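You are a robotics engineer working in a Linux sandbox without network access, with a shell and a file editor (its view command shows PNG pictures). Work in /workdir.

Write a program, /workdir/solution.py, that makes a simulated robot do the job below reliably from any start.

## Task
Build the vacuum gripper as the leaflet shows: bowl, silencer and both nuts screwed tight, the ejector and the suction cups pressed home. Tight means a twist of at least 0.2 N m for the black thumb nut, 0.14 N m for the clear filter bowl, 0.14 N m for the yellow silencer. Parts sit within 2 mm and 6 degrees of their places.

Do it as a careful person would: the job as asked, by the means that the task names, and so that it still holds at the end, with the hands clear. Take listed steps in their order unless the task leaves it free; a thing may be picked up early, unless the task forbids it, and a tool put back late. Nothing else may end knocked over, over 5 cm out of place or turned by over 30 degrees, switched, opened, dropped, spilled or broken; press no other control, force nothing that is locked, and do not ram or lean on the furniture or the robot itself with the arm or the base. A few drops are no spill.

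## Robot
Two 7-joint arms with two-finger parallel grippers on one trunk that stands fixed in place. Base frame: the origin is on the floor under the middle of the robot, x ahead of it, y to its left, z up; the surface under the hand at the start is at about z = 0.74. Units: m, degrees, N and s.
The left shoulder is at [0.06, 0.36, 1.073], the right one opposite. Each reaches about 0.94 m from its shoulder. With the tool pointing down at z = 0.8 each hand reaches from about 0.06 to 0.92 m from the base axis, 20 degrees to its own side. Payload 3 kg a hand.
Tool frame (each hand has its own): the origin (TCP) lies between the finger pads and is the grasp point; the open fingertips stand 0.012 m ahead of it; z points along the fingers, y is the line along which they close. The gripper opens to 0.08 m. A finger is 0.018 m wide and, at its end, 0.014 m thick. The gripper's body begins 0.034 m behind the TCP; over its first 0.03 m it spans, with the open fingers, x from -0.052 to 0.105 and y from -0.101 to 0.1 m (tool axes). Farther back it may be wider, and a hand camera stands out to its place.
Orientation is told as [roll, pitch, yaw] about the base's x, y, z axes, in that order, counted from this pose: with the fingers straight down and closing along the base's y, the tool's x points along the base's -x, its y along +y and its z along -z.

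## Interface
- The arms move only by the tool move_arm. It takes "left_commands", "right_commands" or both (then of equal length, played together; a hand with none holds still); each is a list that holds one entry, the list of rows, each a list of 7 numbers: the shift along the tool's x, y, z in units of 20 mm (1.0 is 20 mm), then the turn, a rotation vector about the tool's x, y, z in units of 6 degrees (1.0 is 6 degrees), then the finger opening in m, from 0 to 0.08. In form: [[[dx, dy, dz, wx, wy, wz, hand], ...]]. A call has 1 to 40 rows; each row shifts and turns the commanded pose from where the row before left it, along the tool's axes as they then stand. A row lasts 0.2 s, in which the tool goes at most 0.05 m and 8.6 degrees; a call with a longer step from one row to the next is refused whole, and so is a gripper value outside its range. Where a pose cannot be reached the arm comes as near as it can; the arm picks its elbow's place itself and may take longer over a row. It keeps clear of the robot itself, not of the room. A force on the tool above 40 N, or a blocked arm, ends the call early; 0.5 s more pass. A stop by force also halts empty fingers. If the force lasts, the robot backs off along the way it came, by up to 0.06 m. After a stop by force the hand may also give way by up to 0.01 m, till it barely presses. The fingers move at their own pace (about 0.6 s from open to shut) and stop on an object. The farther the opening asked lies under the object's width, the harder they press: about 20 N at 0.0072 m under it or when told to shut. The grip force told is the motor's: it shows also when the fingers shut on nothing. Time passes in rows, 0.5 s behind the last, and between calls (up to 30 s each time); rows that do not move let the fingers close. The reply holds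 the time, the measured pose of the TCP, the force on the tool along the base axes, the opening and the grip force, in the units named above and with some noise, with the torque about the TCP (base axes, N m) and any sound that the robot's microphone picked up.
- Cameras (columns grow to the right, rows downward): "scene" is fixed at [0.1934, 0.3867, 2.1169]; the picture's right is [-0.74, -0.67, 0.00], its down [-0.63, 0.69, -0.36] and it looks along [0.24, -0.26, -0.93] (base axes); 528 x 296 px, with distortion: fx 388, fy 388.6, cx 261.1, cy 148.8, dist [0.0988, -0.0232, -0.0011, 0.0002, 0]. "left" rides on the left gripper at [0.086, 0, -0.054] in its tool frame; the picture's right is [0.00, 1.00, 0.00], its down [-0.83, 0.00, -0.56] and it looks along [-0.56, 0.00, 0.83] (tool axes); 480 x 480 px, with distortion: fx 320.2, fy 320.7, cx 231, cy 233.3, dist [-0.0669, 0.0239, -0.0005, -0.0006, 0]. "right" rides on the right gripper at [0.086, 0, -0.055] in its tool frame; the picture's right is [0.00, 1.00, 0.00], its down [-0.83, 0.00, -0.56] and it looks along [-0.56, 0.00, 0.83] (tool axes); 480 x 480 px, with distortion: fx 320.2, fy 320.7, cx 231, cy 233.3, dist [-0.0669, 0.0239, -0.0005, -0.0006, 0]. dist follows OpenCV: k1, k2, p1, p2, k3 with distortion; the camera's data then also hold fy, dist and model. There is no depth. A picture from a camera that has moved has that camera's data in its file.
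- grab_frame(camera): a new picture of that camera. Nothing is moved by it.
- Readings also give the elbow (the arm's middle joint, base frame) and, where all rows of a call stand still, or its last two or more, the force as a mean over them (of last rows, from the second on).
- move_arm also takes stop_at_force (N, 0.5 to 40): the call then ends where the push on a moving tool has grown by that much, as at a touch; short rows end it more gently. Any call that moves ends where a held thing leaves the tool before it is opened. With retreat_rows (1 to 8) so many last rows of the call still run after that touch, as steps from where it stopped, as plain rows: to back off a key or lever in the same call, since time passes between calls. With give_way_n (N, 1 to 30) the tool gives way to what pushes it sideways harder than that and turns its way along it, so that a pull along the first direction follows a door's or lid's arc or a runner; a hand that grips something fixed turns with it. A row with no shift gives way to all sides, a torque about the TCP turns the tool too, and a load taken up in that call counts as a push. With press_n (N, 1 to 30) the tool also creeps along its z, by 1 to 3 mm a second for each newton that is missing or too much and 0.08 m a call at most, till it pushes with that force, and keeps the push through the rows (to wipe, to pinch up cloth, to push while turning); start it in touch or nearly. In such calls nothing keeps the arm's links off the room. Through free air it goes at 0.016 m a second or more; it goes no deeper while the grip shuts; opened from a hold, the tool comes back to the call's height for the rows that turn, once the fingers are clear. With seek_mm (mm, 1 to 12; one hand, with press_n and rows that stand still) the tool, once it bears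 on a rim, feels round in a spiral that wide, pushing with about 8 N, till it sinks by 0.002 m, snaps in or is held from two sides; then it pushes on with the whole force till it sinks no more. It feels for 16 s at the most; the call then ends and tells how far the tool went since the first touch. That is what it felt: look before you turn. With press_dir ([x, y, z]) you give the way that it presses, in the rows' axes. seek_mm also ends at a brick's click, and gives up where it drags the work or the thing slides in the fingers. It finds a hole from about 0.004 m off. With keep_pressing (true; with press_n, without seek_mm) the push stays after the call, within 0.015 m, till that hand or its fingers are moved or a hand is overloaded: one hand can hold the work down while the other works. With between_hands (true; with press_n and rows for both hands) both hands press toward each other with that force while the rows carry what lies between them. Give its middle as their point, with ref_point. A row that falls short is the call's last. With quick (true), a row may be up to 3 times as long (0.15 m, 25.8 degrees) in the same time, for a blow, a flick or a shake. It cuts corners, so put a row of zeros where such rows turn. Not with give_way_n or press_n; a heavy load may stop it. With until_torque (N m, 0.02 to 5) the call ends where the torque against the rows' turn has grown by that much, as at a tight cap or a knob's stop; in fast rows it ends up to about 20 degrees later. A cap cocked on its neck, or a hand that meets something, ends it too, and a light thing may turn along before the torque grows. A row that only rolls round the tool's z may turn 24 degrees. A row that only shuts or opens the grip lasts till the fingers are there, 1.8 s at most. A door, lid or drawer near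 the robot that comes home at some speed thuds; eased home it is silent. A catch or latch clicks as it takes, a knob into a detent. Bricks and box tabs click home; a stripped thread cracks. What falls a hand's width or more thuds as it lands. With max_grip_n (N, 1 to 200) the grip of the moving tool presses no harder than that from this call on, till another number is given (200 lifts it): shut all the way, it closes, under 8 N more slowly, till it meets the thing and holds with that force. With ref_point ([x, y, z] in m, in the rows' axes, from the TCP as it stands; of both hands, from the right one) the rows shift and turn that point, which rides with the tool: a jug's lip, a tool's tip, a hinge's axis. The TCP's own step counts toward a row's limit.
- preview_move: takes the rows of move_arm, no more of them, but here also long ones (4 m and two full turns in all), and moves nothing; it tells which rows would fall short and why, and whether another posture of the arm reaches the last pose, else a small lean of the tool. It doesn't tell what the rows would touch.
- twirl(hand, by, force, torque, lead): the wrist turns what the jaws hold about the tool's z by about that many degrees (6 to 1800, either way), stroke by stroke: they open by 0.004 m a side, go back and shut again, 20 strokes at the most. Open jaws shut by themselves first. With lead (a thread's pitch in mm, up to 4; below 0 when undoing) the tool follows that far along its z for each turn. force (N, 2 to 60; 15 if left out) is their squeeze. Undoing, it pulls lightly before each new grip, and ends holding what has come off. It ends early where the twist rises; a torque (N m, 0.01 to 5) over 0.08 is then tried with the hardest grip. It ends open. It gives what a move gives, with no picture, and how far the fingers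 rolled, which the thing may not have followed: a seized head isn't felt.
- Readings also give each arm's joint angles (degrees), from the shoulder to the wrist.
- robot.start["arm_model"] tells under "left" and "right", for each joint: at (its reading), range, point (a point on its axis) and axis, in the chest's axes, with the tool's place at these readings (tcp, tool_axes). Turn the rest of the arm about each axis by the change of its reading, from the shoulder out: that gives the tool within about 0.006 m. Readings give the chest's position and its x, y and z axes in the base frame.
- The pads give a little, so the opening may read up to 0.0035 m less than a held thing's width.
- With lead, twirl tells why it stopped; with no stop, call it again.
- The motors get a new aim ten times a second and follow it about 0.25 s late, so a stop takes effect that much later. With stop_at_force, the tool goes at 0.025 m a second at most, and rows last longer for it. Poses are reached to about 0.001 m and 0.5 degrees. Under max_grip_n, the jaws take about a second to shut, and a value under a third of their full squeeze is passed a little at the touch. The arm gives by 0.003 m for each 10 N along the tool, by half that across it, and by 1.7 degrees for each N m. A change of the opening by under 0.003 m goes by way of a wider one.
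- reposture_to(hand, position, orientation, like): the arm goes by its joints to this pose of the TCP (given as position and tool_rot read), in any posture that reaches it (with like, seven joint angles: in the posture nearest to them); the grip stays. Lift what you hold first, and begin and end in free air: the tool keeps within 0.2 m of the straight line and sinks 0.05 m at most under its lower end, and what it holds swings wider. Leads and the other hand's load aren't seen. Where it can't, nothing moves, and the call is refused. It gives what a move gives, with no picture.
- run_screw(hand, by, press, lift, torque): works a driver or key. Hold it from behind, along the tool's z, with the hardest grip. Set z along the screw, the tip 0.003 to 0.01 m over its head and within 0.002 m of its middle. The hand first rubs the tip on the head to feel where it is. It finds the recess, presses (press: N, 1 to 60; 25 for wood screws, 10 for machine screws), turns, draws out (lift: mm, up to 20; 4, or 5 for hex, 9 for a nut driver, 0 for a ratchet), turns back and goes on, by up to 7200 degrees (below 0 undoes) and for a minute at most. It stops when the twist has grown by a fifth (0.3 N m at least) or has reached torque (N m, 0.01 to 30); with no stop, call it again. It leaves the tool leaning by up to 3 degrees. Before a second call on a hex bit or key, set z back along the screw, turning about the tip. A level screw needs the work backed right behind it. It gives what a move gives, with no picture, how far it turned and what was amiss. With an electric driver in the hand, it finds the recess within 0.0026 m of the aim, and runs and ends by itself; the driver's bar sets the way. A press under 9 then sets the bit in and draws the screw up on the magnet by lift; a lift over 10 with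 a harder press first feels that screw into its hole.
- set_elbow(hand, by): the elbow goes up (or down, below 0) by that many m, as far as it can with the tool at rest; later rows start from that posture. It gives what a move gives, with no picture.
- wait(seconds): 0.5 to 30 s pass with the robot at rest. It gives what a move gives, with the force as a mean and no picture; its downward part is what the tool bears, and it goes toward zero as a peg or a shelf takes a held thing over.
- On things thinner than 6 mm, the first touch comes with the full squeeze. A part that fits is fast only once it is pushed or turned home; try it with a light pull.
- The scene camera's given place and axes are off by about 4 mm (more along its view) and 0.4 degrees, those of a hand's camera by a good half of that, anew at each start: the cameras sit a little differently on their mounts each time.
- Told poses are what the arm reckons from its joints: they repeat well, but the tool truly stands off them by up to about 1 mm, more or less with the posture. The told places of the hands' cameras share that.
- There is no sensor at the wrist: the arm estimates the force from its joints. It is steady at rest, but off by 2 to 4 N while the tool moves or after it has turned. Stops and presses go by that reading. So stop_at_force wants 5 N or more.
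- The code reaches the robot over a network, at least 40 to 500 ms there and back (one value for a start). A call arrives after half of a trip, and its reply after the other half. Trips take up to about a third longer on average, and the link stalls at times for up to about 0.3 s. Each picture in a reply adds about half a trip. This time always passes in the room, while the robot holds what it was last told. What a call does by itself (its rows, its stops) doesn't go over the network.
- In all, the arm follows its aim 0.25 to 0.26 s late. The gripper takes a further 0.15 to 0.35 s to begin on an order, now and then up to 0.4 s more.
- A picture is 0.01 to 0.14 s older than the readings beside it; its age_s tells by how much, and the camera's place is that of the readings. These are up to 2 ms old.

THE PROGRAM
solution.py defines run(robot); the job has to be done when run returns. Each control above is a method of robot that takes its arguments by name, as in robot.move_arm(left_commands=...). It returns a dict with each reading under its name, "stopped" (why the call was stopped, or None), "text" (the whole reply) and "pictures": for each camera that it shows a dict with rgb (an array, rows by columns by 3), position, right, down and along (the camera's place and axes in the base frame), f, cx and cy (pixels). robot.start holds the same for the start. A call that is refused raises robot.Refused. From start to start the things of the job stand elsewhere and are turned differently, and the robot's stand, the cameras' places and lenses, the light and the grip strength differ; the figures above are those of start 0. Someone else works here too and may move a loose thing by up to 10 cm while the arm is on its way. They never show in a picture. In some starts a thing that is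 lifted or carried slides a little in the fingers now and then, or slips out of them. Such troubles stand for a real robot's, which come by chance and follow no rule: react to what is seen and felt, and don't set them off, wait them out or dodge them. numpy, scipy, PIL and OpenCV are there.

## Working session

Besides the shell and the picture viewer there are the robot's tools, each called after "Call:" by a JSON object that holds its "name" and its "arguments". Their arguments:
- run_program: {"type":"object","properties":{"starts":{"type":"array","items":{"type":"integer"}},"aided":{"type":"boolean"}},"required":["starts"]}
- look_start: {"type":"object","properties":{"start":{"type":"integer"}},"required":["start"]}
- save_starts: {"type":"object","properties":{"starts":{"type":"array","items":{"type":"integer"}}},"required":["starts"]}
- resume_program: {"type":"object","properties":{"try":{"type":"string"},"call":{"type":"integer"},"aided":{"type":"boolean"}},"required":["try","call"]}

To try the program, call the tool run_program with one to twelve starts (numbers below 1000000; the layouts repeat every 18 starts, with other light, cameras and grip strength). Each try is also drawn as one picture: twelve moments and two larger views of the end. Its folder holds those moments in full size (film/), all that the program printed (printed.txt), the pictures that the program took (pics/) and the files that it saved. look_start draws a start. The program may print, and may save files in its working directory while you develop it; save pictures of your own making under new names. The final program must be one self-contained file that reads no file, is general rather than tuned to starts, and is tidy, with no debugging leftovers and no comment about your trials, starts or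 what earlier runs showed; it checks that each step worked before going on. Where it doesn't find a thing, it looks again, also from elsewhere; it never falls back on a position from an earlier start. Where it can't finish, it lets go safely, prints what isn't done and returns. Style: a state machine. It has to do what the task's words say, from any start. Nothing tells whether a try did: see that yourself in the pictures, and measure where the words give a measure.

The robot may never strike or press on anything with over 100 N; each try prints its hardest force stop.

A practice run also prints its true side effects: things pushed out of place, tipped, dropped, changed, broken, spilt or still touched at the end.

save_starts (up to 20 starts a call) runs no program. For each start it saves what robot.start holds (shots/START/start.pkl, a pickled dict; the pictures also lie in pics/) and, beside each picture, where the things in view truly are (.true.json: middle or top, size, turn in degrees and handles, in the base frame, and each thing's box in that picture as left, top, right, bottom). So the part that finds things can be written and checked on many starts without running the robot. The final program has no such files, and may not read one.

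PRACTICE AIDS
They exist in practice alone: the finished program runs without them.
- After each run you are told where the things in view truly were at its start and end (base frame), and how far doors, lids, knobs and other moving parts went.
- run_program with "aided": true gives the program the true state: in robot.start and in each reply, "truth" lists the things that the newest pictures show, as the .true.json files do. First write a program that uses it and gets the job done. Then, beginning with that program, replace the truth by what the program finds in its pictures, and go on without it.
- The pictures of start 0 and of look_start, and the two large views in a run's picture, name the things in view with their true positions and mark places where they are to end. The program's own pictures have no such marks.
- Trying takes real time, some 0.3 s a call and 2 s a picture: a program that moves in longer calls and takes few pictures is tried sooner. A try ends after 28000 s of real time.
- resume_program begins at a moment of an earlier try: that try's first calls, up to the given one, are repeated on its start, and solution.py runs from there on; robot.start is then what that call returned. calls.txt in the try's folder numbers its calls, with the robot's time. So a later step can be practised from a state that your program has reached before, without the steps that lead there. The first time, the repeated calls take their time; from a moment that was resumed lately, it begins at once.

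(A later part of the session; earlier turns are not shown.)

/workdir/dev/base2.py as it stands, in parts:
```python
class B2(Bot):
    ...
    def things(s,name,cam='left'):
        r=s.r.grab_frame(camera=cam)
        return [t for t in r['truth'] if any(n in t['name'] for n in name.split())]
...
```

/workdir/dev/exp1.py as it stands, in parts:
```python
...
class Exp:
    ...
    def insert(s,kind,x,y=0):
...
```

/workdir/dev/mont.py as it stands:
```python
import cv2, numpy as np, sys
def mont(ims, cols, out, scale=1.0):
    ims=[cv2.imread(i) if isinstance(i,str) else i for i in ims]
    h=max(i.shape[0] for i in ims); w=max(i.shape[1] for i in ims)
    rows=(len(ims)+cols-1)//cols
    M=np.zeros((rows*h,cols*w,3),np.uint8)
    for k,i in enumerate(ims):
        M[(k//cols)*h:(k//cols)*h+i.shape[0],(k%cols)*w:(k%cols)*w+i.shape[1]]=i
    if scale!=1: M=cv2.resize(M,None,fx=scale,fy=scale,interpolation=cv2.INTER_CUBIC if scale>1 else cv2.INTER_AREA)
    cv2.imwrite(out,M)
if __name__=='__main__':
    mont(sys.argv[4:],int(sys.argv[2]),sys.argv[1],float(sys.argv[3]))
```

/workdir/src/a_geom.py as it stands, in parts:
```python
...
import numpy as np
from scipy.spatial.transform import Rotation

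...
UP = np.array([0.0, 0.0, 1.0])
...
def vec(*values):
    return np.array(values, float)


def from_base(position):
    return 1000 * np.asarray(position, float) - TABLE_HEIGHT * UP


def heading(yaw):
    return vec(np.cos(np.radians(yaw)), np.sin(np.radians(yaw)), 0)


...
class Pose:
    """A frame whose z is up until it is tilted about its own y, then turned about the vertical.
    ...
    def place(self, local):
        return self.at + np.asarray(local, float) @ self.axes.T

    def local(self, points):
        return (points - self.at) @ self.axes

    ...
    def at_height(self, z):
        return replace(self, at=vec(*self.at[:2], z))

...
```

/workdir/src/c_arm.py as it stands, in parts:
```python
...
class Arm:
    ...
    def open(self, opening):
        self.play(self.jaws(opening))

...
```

View /workdir/view/a.png

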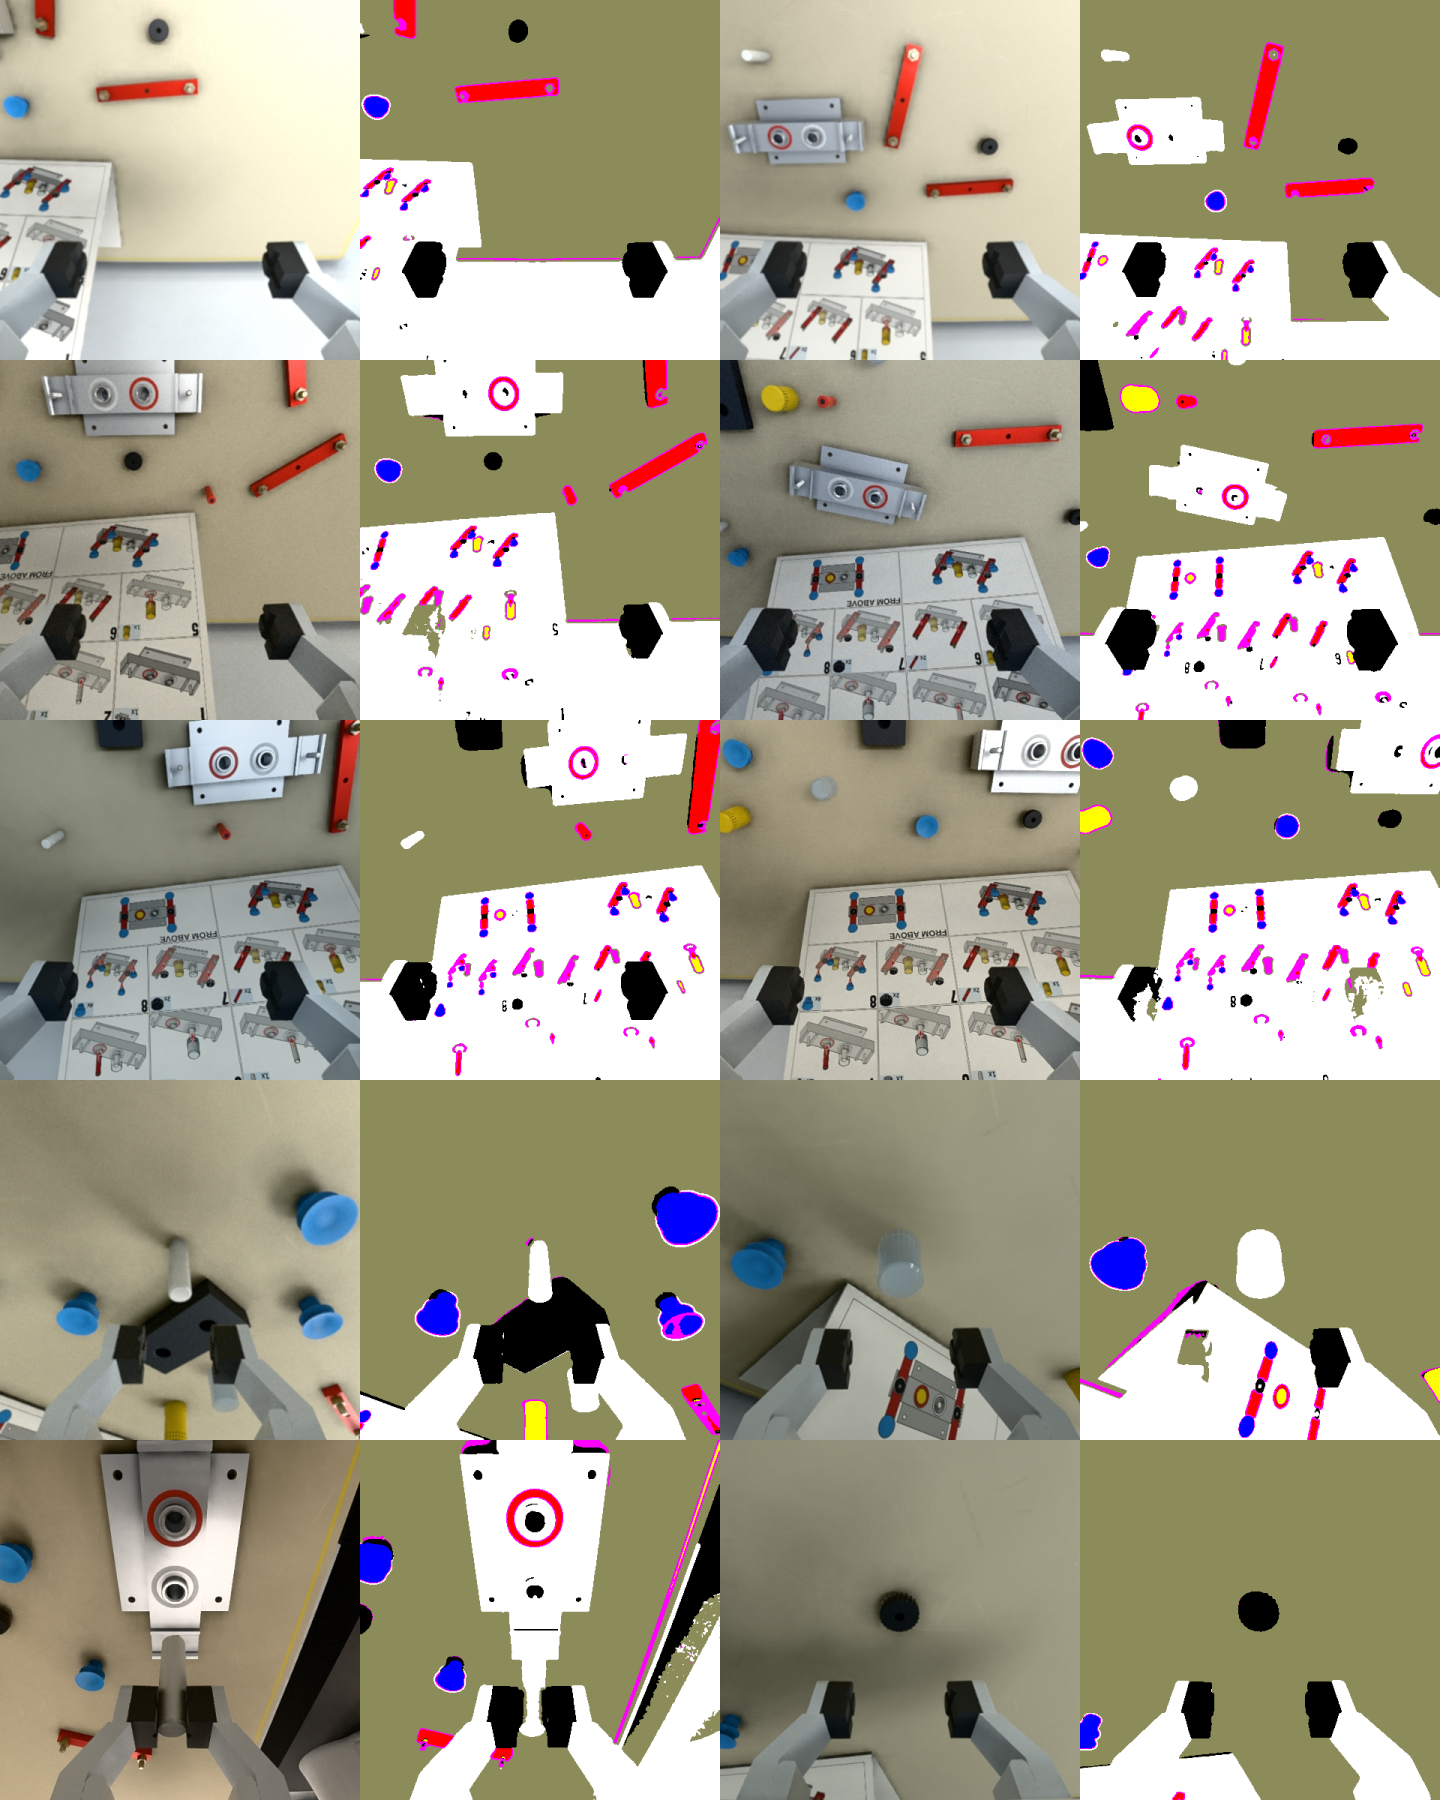

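```bash
cd /workdir && cp src/a_geom.py dev/old_a_geom.py && cp src/c_arm.py dev/old_c_arm.py && sed -i 's/^from scipy.spatial.transform import Rotation/from scipy.spatial import ConvexHull\nfrom scipy.spatial.transform import Rotation/' src/a_geom.py && cat > src/b1_things.py <<'E'
# ---------------------------------------------------------------- things

class Solid:
    """A convex piece of a thing, or a flat mark on it."""

    def __init__(self, colour, corners):
        self.colour, self.corners = colour, np.array(corners, float)
        self.flat = np.ptp(self.corners, axis=0).min() == 0
        if not self.flat:
            self.planes = np.unique(ConvexHull(self.corners).equations.round(6), axis=0)

    def hides(self, eye, points):
        """Whether the lines of sight to these points pass through the piece."""
        outside = self.planes[:, :3] @ eye + self.planes[:, 3] + 0.15
        slope = (points - eye) @ self.planes[:, :3].T + 1e-9
        crossing = -outside / slope
        return np.where(slope < 0, crossing, 0).max(axis=1) < np.where(slope > 0, crossing, 1).min(axis=1)


def drum(colour, *profile, x=0.0, y=0.0, sides=24):
    """A round piece, from pairs of radius and height."""
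    rim = np.array([heading(360 * i / sides) for i in range(sides)])
    return Solid(colour, np.vstack([radius * rim + (x, y, z) for radius, z in profile]))


def brick(colour, xs, ys, zs):
    return Solid(colour, list(product(xs, ys, zs)))


class Kind:
    """The shape of a thing, standing the way up that the leaflet shows."""

    def __init__(self, name, solids, width=0.0, grip=0.0, period=0):
        self.name, self.solids, self.colour = name, solids, solids[0].colour
        self.width = width      # between the jaws
        self.grip = grip        # height at which the pads' middle takes it
        self.period = period    # turn after which it looks the same; 0 if it is round
        self.corners = np.vstack([solid.corners for solid in solids])
        self.height = self.corners[:, 2].max()

    def resting(self, middle, yaw=0.0, tilt=0.0):
        """Its pose on the table, with its middle over a given place."""
        axes = Pose(middle, yaw, tilt).axes
        foot = middle - axes[:, 2] * self.height / 2
        return Pose(foot, yaw, tilt).at_height(-(self.corners @ axes[2]).min())


PORT, STUD, FITTING = 24.0, 76.0, 60.0      # from the middle of the body or bar
BOTH = (-1, 1)

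BODY = Kind("body", [
    brick("pale", (-60, 60), (-48, 48), (0, 6)),
    brick("pale", (-92, 92), (-20, 20), (6, 30)),
    *(brick("pale", (s * a, s * b), (-20, 20), (30, 35)) for s in BOTH for a, b in ((61, 65.5), (86.5, 92))),
    *(drum("pale", (10, 30), (10, 38), x=s * PORT) for s in BOTH),
    *(drum("black", (3.25, 6), x=48 * s, y=38 * t) for s in BOTH for t in BOTH),
    drum("red", (17.5, 30), x=PORT)], width=40, grip=18, period=360)
FILTER = Kind("filter element", [drum("pale", (6, 0), (6, 48))], width=12, grip=40)
BOWL = Kind("filter bowl", [drum("pale", (13, 0), (13, 36))], width=26, grip=28)
EJECTOR = Kind("ejector", [drum("red", (6, 0), (6, 48))], width=12, grip=40)
SILENCER = Kind("silencer", [drum("yellow", (13, 0), (13, 46))], width=26, grip=36)
BAR = Kind("cross bar", [
    brick("red", (-70, 70), (-10, 10), (0, 10)),
    *(drum("brass", (7.5, 10), (7.5, 16), x=s * FITTING, sides=6) for s in BOTH),
    *(drum("brass", (3.5, 16), (3.5, 27), x=s * FITTING) for s in BOTH)], width=20, grip=11, period=180)
NUT = Kind("thumb nut", [drum("black", (12.3, 6), (12.3, 16)), drum("black", (6, 0), (6, 6))], width=25, grip=12)
CUP = Kind("suction cup", [
    drum("blue", (9, 17), (15, 23), (15, 24)), drum("blue", (8, 10), (12, 13), (8, 17)),
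    drum("blue", (7, 0), (7, 10))], width=30, grip=13)
STAND = Kind("stand", [brick("black", (-48, 48), (-25, 25), (0, 18))], period=180)


@dataclass(eq=False)
class Thing:
    kind: Kind
    pose: Pose

    @property
    def middle(self):
        return self.pose.place(UP * self.kind.height / 2)

    def hides(self, eye, points):
        eye, points = self.pose.local(eye), self.pose.local(points)
        return np.any([solid.hides(eye, points) for solid in self.kind.solids if not solid.flat], axis=0)


E
cat > src/b2_vision.py <<'E'
# ---------------------------------------------------------------- vision

CAMERA = vec(-85.7, 0, 54.3)        # a hand camera's nominal place in the hand's frame


def blur(image, sigma):
    return cv2.GaussianBlur(image, (0, 0), sigma)


def sample(image, pixels):
    pixels = np.float32(pixels)
    grid = pixels if pixels.ndim == 3 else pixels[None]
    values = cv2.remap(np.float32(image), grid, None, cv2.INTER_CUBIC)
    return values if pixels.ndim == 3 else values[0]


def colour_masks(rgb):
    """Sorts pixels by how they differ from the table around them, whatever the light and the cast."""
    level = np.log(blur(np.float32(rgb), 0.9) + 10)
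    red, green, blue = cv2.split(level)
    tone = cv2.merge([red - green, blue - (red + green) / 2, level.max(axis=2)])
    coarse = cv2.resize(tone, None, fx=1 / 6, fy=1 / 6, interpolation=cv2.INTER_AREA)
    dull = (abs(coarse[..., 0]) < 0.3) & (coarse[..., 1] > -0.5) & (coarse[..., 2] > np.median(coarse[..., 2]) - 0.6)
    table = np.median(coarse[dull & (coarse[..., 1] <= np.percentile(coarse[dull, 1], 40))], axis=0)
    for _ in range(3):
        bare = np.float32(dull & (np.linalg.norm((coarse - table)[..., :2], axis=2) < 0.045))
        table = (blur(coarse * bare[..., None], 5) + 0.01 * table) / (blur(bare, 5)[..., None] + 0.01)
    warm, cool, light = cv2.split(tone - cv2.resize(table, rgb.shape[1::-1]))
    masks = {"red": warm > 0.35, "blue": (cool > 0.45) & (warm < -0.35) & (light > -0.9),
             "yellow": (cool < -0.6) & (warm < 0.3)}
    masks["black"] = (light < -0.7) & ~np.any(list(masks.values()), axis=0)
    masks["pale"] = (cool > 0.06) & (cool < 0.4) & (abs(warm + 0.08) < 0.14) & ~masks["black"]
    masks["table"] = (abs(cool + 0.04) < 0.1) & (abs(warm) < 0.1) & ~masks["black"]
    masks["brass"] = (cool < 0.06) & (warm < 0.5)
    return masks


def fingers(width):
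    half = width / 2
    stations = ((-12, 0, 15), (5, 0, 15), (9, 8, 20), (25, 10, 28), (34, 0, 28))
    pieces = [Solid("pale", [(x, s * (half + y), z) for z, *ys in pair for y in ys for x in (-10.5, 10.5)])
              for s in BOTH for pair in zip(stations, stations[1:])]
    return Kind("fingers", [*pieces, brick("pale", (-24, 19), (-102, 102), (33, 50))])


def pads(width):
    return Kind("pads", [brick("black", (-9, 9), (s * (width / 2 + 0.5), s * (width / 2 + 10.5)), (-12, 4.5))
                         for s in BOTH])


class View:
    """A picture of a hand camera."""

    def __init__(self, picture, hand, width, mount):
        self.hand, self.width = hand, width
        self.told_axes = np.array([picture["right"], picture["down"], picture["along"]], float).T
        self.focal = vec(picture["f"], picture.get("fy", picture["f"]))
        self.centre = vec(picture["cx"], picture["cy"])
        self.distortion = np.array(picture.get("dist", np.zeros(5)), float)
        self.eye, self.axes = self.camera(mount)
        rgb = np.asarray(picture["rgb"], np.uint8)
        self.size = vec(*rgb.shape[1::-1])
        self.masks = colour_masks(rgb)
        self.shades = blur(np.float32(cv2.cvtColor(rgb, cv2.COLOR_RGB2YCrCb)), 1.0) * np.float32((1, 2, 2))
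        self.fingers = Thing(fingers(width), hand)

    def camera(self, mount):
        """Place and axes of the camera; `mount` is how far it sits shifted and turned on the hand."""
        return (self.hand.place(CAMERA + mount[:3]),
                self.told_axes @ Rotation.from_rotvec(mount[3:6], degrees=True).as_matrix())

    def project(self, points, mount=None):
        eye, axes = (self.eye, self.axes) if mount is None else self.camera(mount)
        x, y, depth = np.moveaxis((points - eye) @ axes, -1, 0)
        x, y = x / np.maximum(depth, 5), y / np.maximum(depth, 5)
        k1, k2, p1, p2, k3 = self.distortion
        r = np.minimum(x * x + y * y, 2)
        gain = 1 + r * (k1 + r * (k2 + r * k3)) + 2 * (p1 * y + p2 * x)
        return np.stack([x * gain + p2 * r, y * gain + p1 * r], axis=-1) * self.focal + self.centre

    def onto(self, pixels, z):
        """Where the lines of sight through these pixels reach a height."""
        flat = ((pixels - self.centre) / self.focal).reshape(-1, 1, 2)
        flat = cv2.undistortPoints(flat, np.eye(3), self.distortion)[:, 0]
        rays = np.c_[flat, np.ones(len(flat))] @ self.axes.T
        return self.eye + rays * (z - self.eye[2]) / np.minimum(rays[:, 2:], -0.01)

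    def shows(self, points, blockers=()):
        seen = np.all(abs(self.project(points) - self.size / 2) < self.size / 2 - 5, axis=1)
        for thing in (self.fingers, *blockers):
            if thing is not None and seen.any():
                seen[seen] = ~thing.hides(self.eye, points[seen])
        return seen


class Outline:
    """The visible outline of a thing in a view, and the edges that the picture has across it."""

    def __init__(self, view, thing, reach, blockers=()):
        self.view = view
        points, tangents, colours = self.trace(view, thing)
        seen = view.shows(thing.pose.place(points), (thing, *blockers))
        self.share_seen = seen.mean()
        self.points, self.colours = points[seen], colours[seen]
        self.pixels = view.project(thing.pose.place(self.points))
        along = view.project(thing.pose.place(self.points + 0.01 * tangents[seen])) - self.pixels
        self.normals = along[:, ::-1] * (1, -1) / (np.linalg.norm(along, axis=1, keepdims=True) + 1e-9)
        self.offsets = np.arange(-reach, reach + 0.1, 0.5)
        self.edges = self.inside = self.outside = np.zeros((0, len(self.offsets)))
        if seen.any():
            self.read_edges(reach)

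    @staticmethod
    def trace(view, thing):
        points, tangents, colours = [], [], []
        for solid in thing.kind.solids:
            pixels = np.float32(view.project(thing.pose.place(solid.corners)))
            loop = cv2.convexHull(pixels, returnPoints=False)[:, 0]
            loop = np.append(loop, loop[0])
            run = np.append(0, np.cumsum(np.linalg.norm(np.diff(pixels[loop], axis=0), axis=1).clip(1e-3, 600)))
            steps = np.interp(np.arange(0, run[-1], 2 + run[-1] / 200), run, np.arange(len(loop)))
            first, sides = solid.corners[loop][steps.astype(int)], np.diff(solid.corners[loop], axis=0)
            tangents.append(sides[steps.astype(int)])
            points.append(first + (steps % 1)[:, None] * tangents[-1])
            colours += [solid.colour] * len(steps)
        return np.vstack(points), np.vstack(tangents), np.array(colours)

    def read_edges(self, reach):
        offsets = np.arange(-reach - 3, reach + 3.1, 0.5)
        across = self.pixels[:, None] + offsets[:, None] * self.normals[:, None]
        shades = sample(self.view.shades, across)
        slope = np.linalg.norm(shades[:, 6:-4] - shades[:, 4:-6], axis=2)
        slope, is_peak = slope[:, 1:-1], (slope[:, 1:-1] > slope[:, :-2]) & (slope[:, 1:-1] >= slope[:, 2:])
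        own = np.zeros(across.shape[:2], bool)
        for colour in set(self.colours):
            own[self.colours == colour] = sample(self.view.masks[colour], across[self.colours == colour]) > 0.5
        self.inside, self.outside = own[:, 1:-11], own[:, 12:]
        in_picture = np.all(abs(across[:, 6:-6] - self.view.size / 2) < self.view.size / 2 - 4, axis=2)
        strength = slope ** 2 / (slope ** 2 + 16) * (1 + slope / 40)
        self.edges = is_peak * in_picture * strength * np.where(self.inside, 1, 0.15) * np.where(self.outside, 0.3, 1)

    def across(self, pixels):
        """How far these pixels lie outside the traced ones."""
        return np.sum((pixels - self.pixels) * self.normals, axis=1)

    @property
    def support(self):
        """For each point: does a patch of the thing's colour end here?"""
        return (self.edges * (self.inside & ~self.outside))[:, abs(self.offsets) <= 1.5].max(axis=1) > 0.1


def pull_onto_edges(outlines, moved, spread):
    """The change that lays the outlines on the edges; `moved(change)` tells how far it moves each point."""
    edges, offsets = np.vstack([outline.edges for outline in outlines]), outlines[0].offsets
    slopes = [100 * moved(0.01 * change) for change in np.diag(spread)]
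    slopes = np.array([*slopes, np.full(len(edges), 0.1)]).T
    change = np.zeros(slopes.shape[1])
    for width in np.geomspace(offsets[-1] / 1.5, 0.8, 12):
        pull = edges * np.exp(-0.5 * ((offsets - (slopes @ change)[:, None]) / width) ** 2)
        mass = pull.sum(axis=1) + 1e-9
        weighted = slopes.T * mass / (mass + 0.5)
        change = np.linalg.solve(weighted @ slopes + 4 * np.eye(len(change)), weighted @ (pull @ offsets / mass))
    return change[:-1] * spread


def nudged(pose, change):
    return Pose(pose.at + change[:3], pose.yaw + change[3], pose.tilt + change[4])


def fit(thing, views, spread, blockers=(), reach=12):
    """The thing, moved onto its outline in the views. `spread` is the leeway in x, y, z, yaw and tilt."""
    for reach in (reach, 4):
        outlines, pose = [Outline(view, thing, reach, blockers) for view in views], thing.pose

        def moved(change):
            return np.concatenate([o.across(o.view.project(nudged(pose, change).place(o.points))) for o in outlines])

        thing = Thing(thing.kind, nudged(pose, pull_onto_edges(outlines, moved, spread)))
    return thing


E
cat > dev/v.py <<'E'
import pickle,glob,sys,time,os
sys.path.insert(0,'/workdir/dev')
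for _f in ('a_geom','b1_things','b2_vision'): exec(compile(open('/workdir/src/%s.py'%_f).read(),'/workdir/src/%s.py'%_f,'exec'))
from mont import mont
np.set_printoptions(suppress=True,precision=2,linewidth=200)
KN={'body':BODY,'element':FILTER,'bowl':BOWL,'ejector':EJECTOR,'silencer':SILENCER,'bar':BAR,'nut':NUT,'cup':CUP,'stand':STAND}
def true_thing(t):
    for n,k in KN.items():
        if n in t['name']:
            return Thing(k,Pose(vec(t['centre'][0]*1000,t['centre'][1]*1000,t['foot_top_z'][0]*1000-740),t['yaw']+(90 if k in(BAR,STAND) else 0)))
def load(f,mount=np.zeros(6)):
    d=pickle.load(open(f,'rb')); side=d.get('side') or {'l':'left','r':'right'}[f[-5]]; r=d['read']
    rot=r[side+'_tool_rot']
    v=View(d,Pose(from_base(r[side+'_position']),rot[2],rot[1]),r[side+'_gripper_width']*1000,mount[side] if isinstance(mount,dict) else mount)
    v.d=d; v.side=side; v.f=f; v.truth=[x for x in map(true_thing,d.get('truth',[])) if x]
    return v
def draw(v,things,scale=3,crop=None,blockers=()):
    im=cv2.resize(v.d['rgb'][...,::-1],None,fx=scale,fy=scale,interpolation=cv2.INTER_CUBIC)
    for t in things:
        o=Outline(v,t,3,blockers)
        for p,s in zip(o.pixels,o.support): cv2.circle(im,tuple(int(x) for x in np.round((p+.5)*scale-.5)),1,(0,255,0) if s else (255,0,255),-1)
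    if crop:
        c=v.project(things[0].middle); im=cv2.getRectSubPix(im,(crop,crop),tuple(float(x) for x in np.round(c*scale)))
    return im
E
cat > dev/t4.py <<'E'
exec(open('dev/v.py').read())
L=[];D=[]
for s in range(18,36):
  for side in 'lr':
    R=[]
    for n in (3,4):
        v=load(glob.glob('runs/01[34]_start%d/s%d%s.pkl'%(s,n,side))[0]); fg=v.fingers; v.fingers=None
        t=fit(Thing(pads(v.width),v.hand),[v],(8,8,8,0,0),reach=24); R.append(-v.hand.local(t.pose.at))
    D.append(R[1]); print(s,side,*R)
    if len(L)<2: L.append(draw(v,[t,Thing(fg.kind,t.pose)],4)[1200:])
print(np.mean(D,0),np.std(D,0))
mont(L,1,'view/a.png')
E
python dev/t4.py
```

```text
18 l [-3.15 -0.52  2.74] [-2.94 -0.46  2.71]
18 r [ 1.35  1.61 -1.58] [ 1.3   1.71 -1.53]
19 l [-1.85  2.33 -0.86] [-1.73  2.13 -0.44]
19 r [-2.57 -0.49  2.02] [-2.52 -0.45  1.88]
20 l [ 0.16 -1.67  1.32] [ 0.17 -1.19  1.64]
20 r [-3.53  2.13  2.99] [-3.56  1.92  2.99]
21 l [-1.26  0.78  1.66] [-1.26  0.58  1.44]
21 r [0.64 3.15 1.08] [0.71 3.14 1.11]
22 l [ 1.19 -0.68  0.99] [ 1.26 -0.69  1.06]
22 r [ 0.68 -0.39 -0.38] [ 0.76 -0.11 -0.45]
23 l [-2.42 -0.8  -1.19] [-2.43 -1.07 -1.33]
23 r [-3.74  1.55  4.44] [-4.    1.53  4.55]
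24 l [-4.89  0.42  3.03] [-4.88  0.2   2.96]
24 r [-2.18 -0.52 -0.45] [-2.18 -0.38 -0.54]
25 l [-4.54  1.36  3.43] [-4.53  1.39  3.54]
25 r [-1.96  0.28  4.03] [-1.99  0.17  4.08]
26 l [ 1.43  0.74 -4.73] [ 1.41  1.06 -4.79]
26 r [-1.13 -0.17  4.38] [-1.15 -0.04  4.4 ]
27 l [ 2.79  0.34 -0.16] [ 2.94  0.37 -0.02]
27 r [-4.4  -1.62  0.7 ] [-4.28 -1.42  0.76]
28 l [ 1.    0.39 -4.65] [ 0.96  0.44 -4.65]
28 r [-2.66 -1.46 -1.43] [-2.58 -1.75 -1.44]
29 l [ 0.8  -1.31 -2.67] [ 0.99 -1.2  -2.5 ]
29 r [-1.27  2.12  3.82] [-1.2   2.27  3.9 ]
30 l [ 0.3   0.88 -1.98] [ 0.27  1.06 -2.22]
30 r [ 0.44  1.83 -0.07] [ 0.48  1.83 -0.12]
31 l [-1.03  0.24 -0.84] [-0.95 -0.09 -0.85]
31 r [-4.6  -0.11  4.03] [-4.64  0.03  3.95]
32 l [-2.13  0.85  1.45] [-2.13  1.12  1.5 ]
32 r [-3.97  0.02 -0.52] [-4.03 -0.06 -0.53]
33 l [1.54 2.83 0.44] [1.58 2.89 0.4 ]
33 r [-3.05 -0.24  1.26] [-3.02  0.17  1.29]
34 l [-2.87 -1.55  2.96] [-2.88 -1.33  3.03]
34 r [-3.78 -0.23  1.72] [-3.74  0.2   1.68]
35 l [-2.88  2.41  0.71] [-2.94  2.47  0.69]
35 r [-1.02  0.96  1.22] [-1.02  0.86  1.38]
[-1.49  0.48  0.82] [2.1  1.26 2.32]
```

View /workdir/view/a.png

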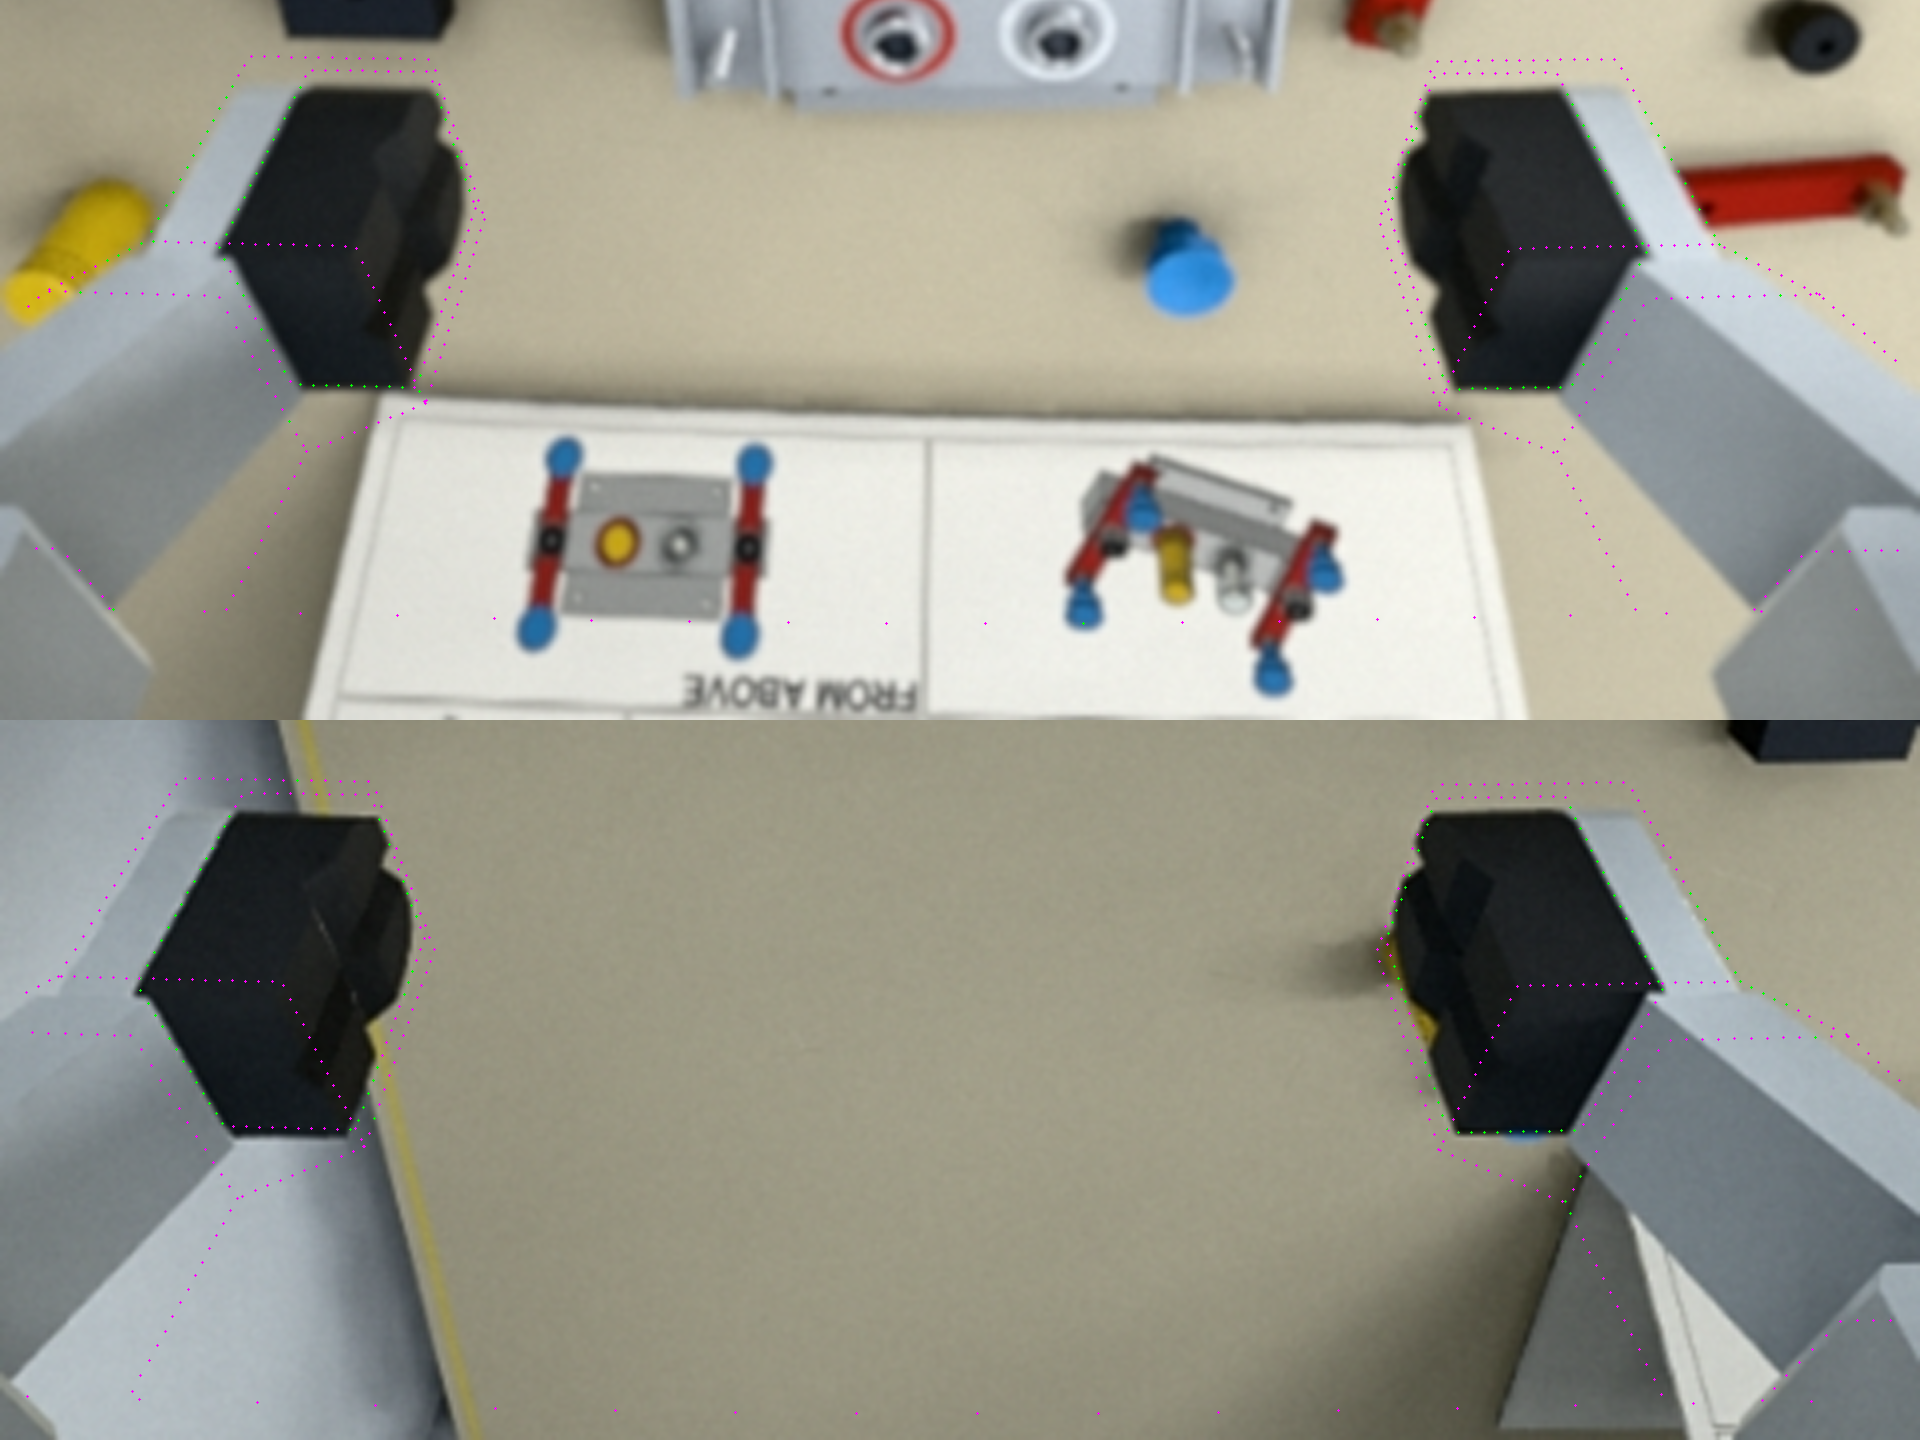

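```bash
cd /workdir && cat > dev/t5.py <<'E'
exec(open('dev/v.py').read())
L=[]
def go(f,kind,scale,crop=640):
    v=load(glob.glob(f)[0]); t=min((t for t in v.truth if t.kind is kind),key=lambda t:np.linalg.norm(t.middle-v.eye))
    t=fit(t,[v],(5,5,3,3,0),reach=16); L.append(draw(v,[t],scale,crop))
go('runs/018_start41/001_*',BODY,1.6);go('runs/018_start41/000_*',BODY,1.9);go('runs/018_start41/034_*',BAR,2.5)
go('runs/018_start41/047_*',NUT,7);go('runs/018_start41/005_*',CUP,6);go('runs/018_start50/063_*',CUP,3)
go('runs/018_start41/011_*',BOWL,6);go('runs/018_start41/020_*',EJECTOR,5);go('runs/018_start41/026_*',SILENCER,5)
mont(L,3,'view/a.png')
E
python dev/t5.py
```

```text
(no output)
```

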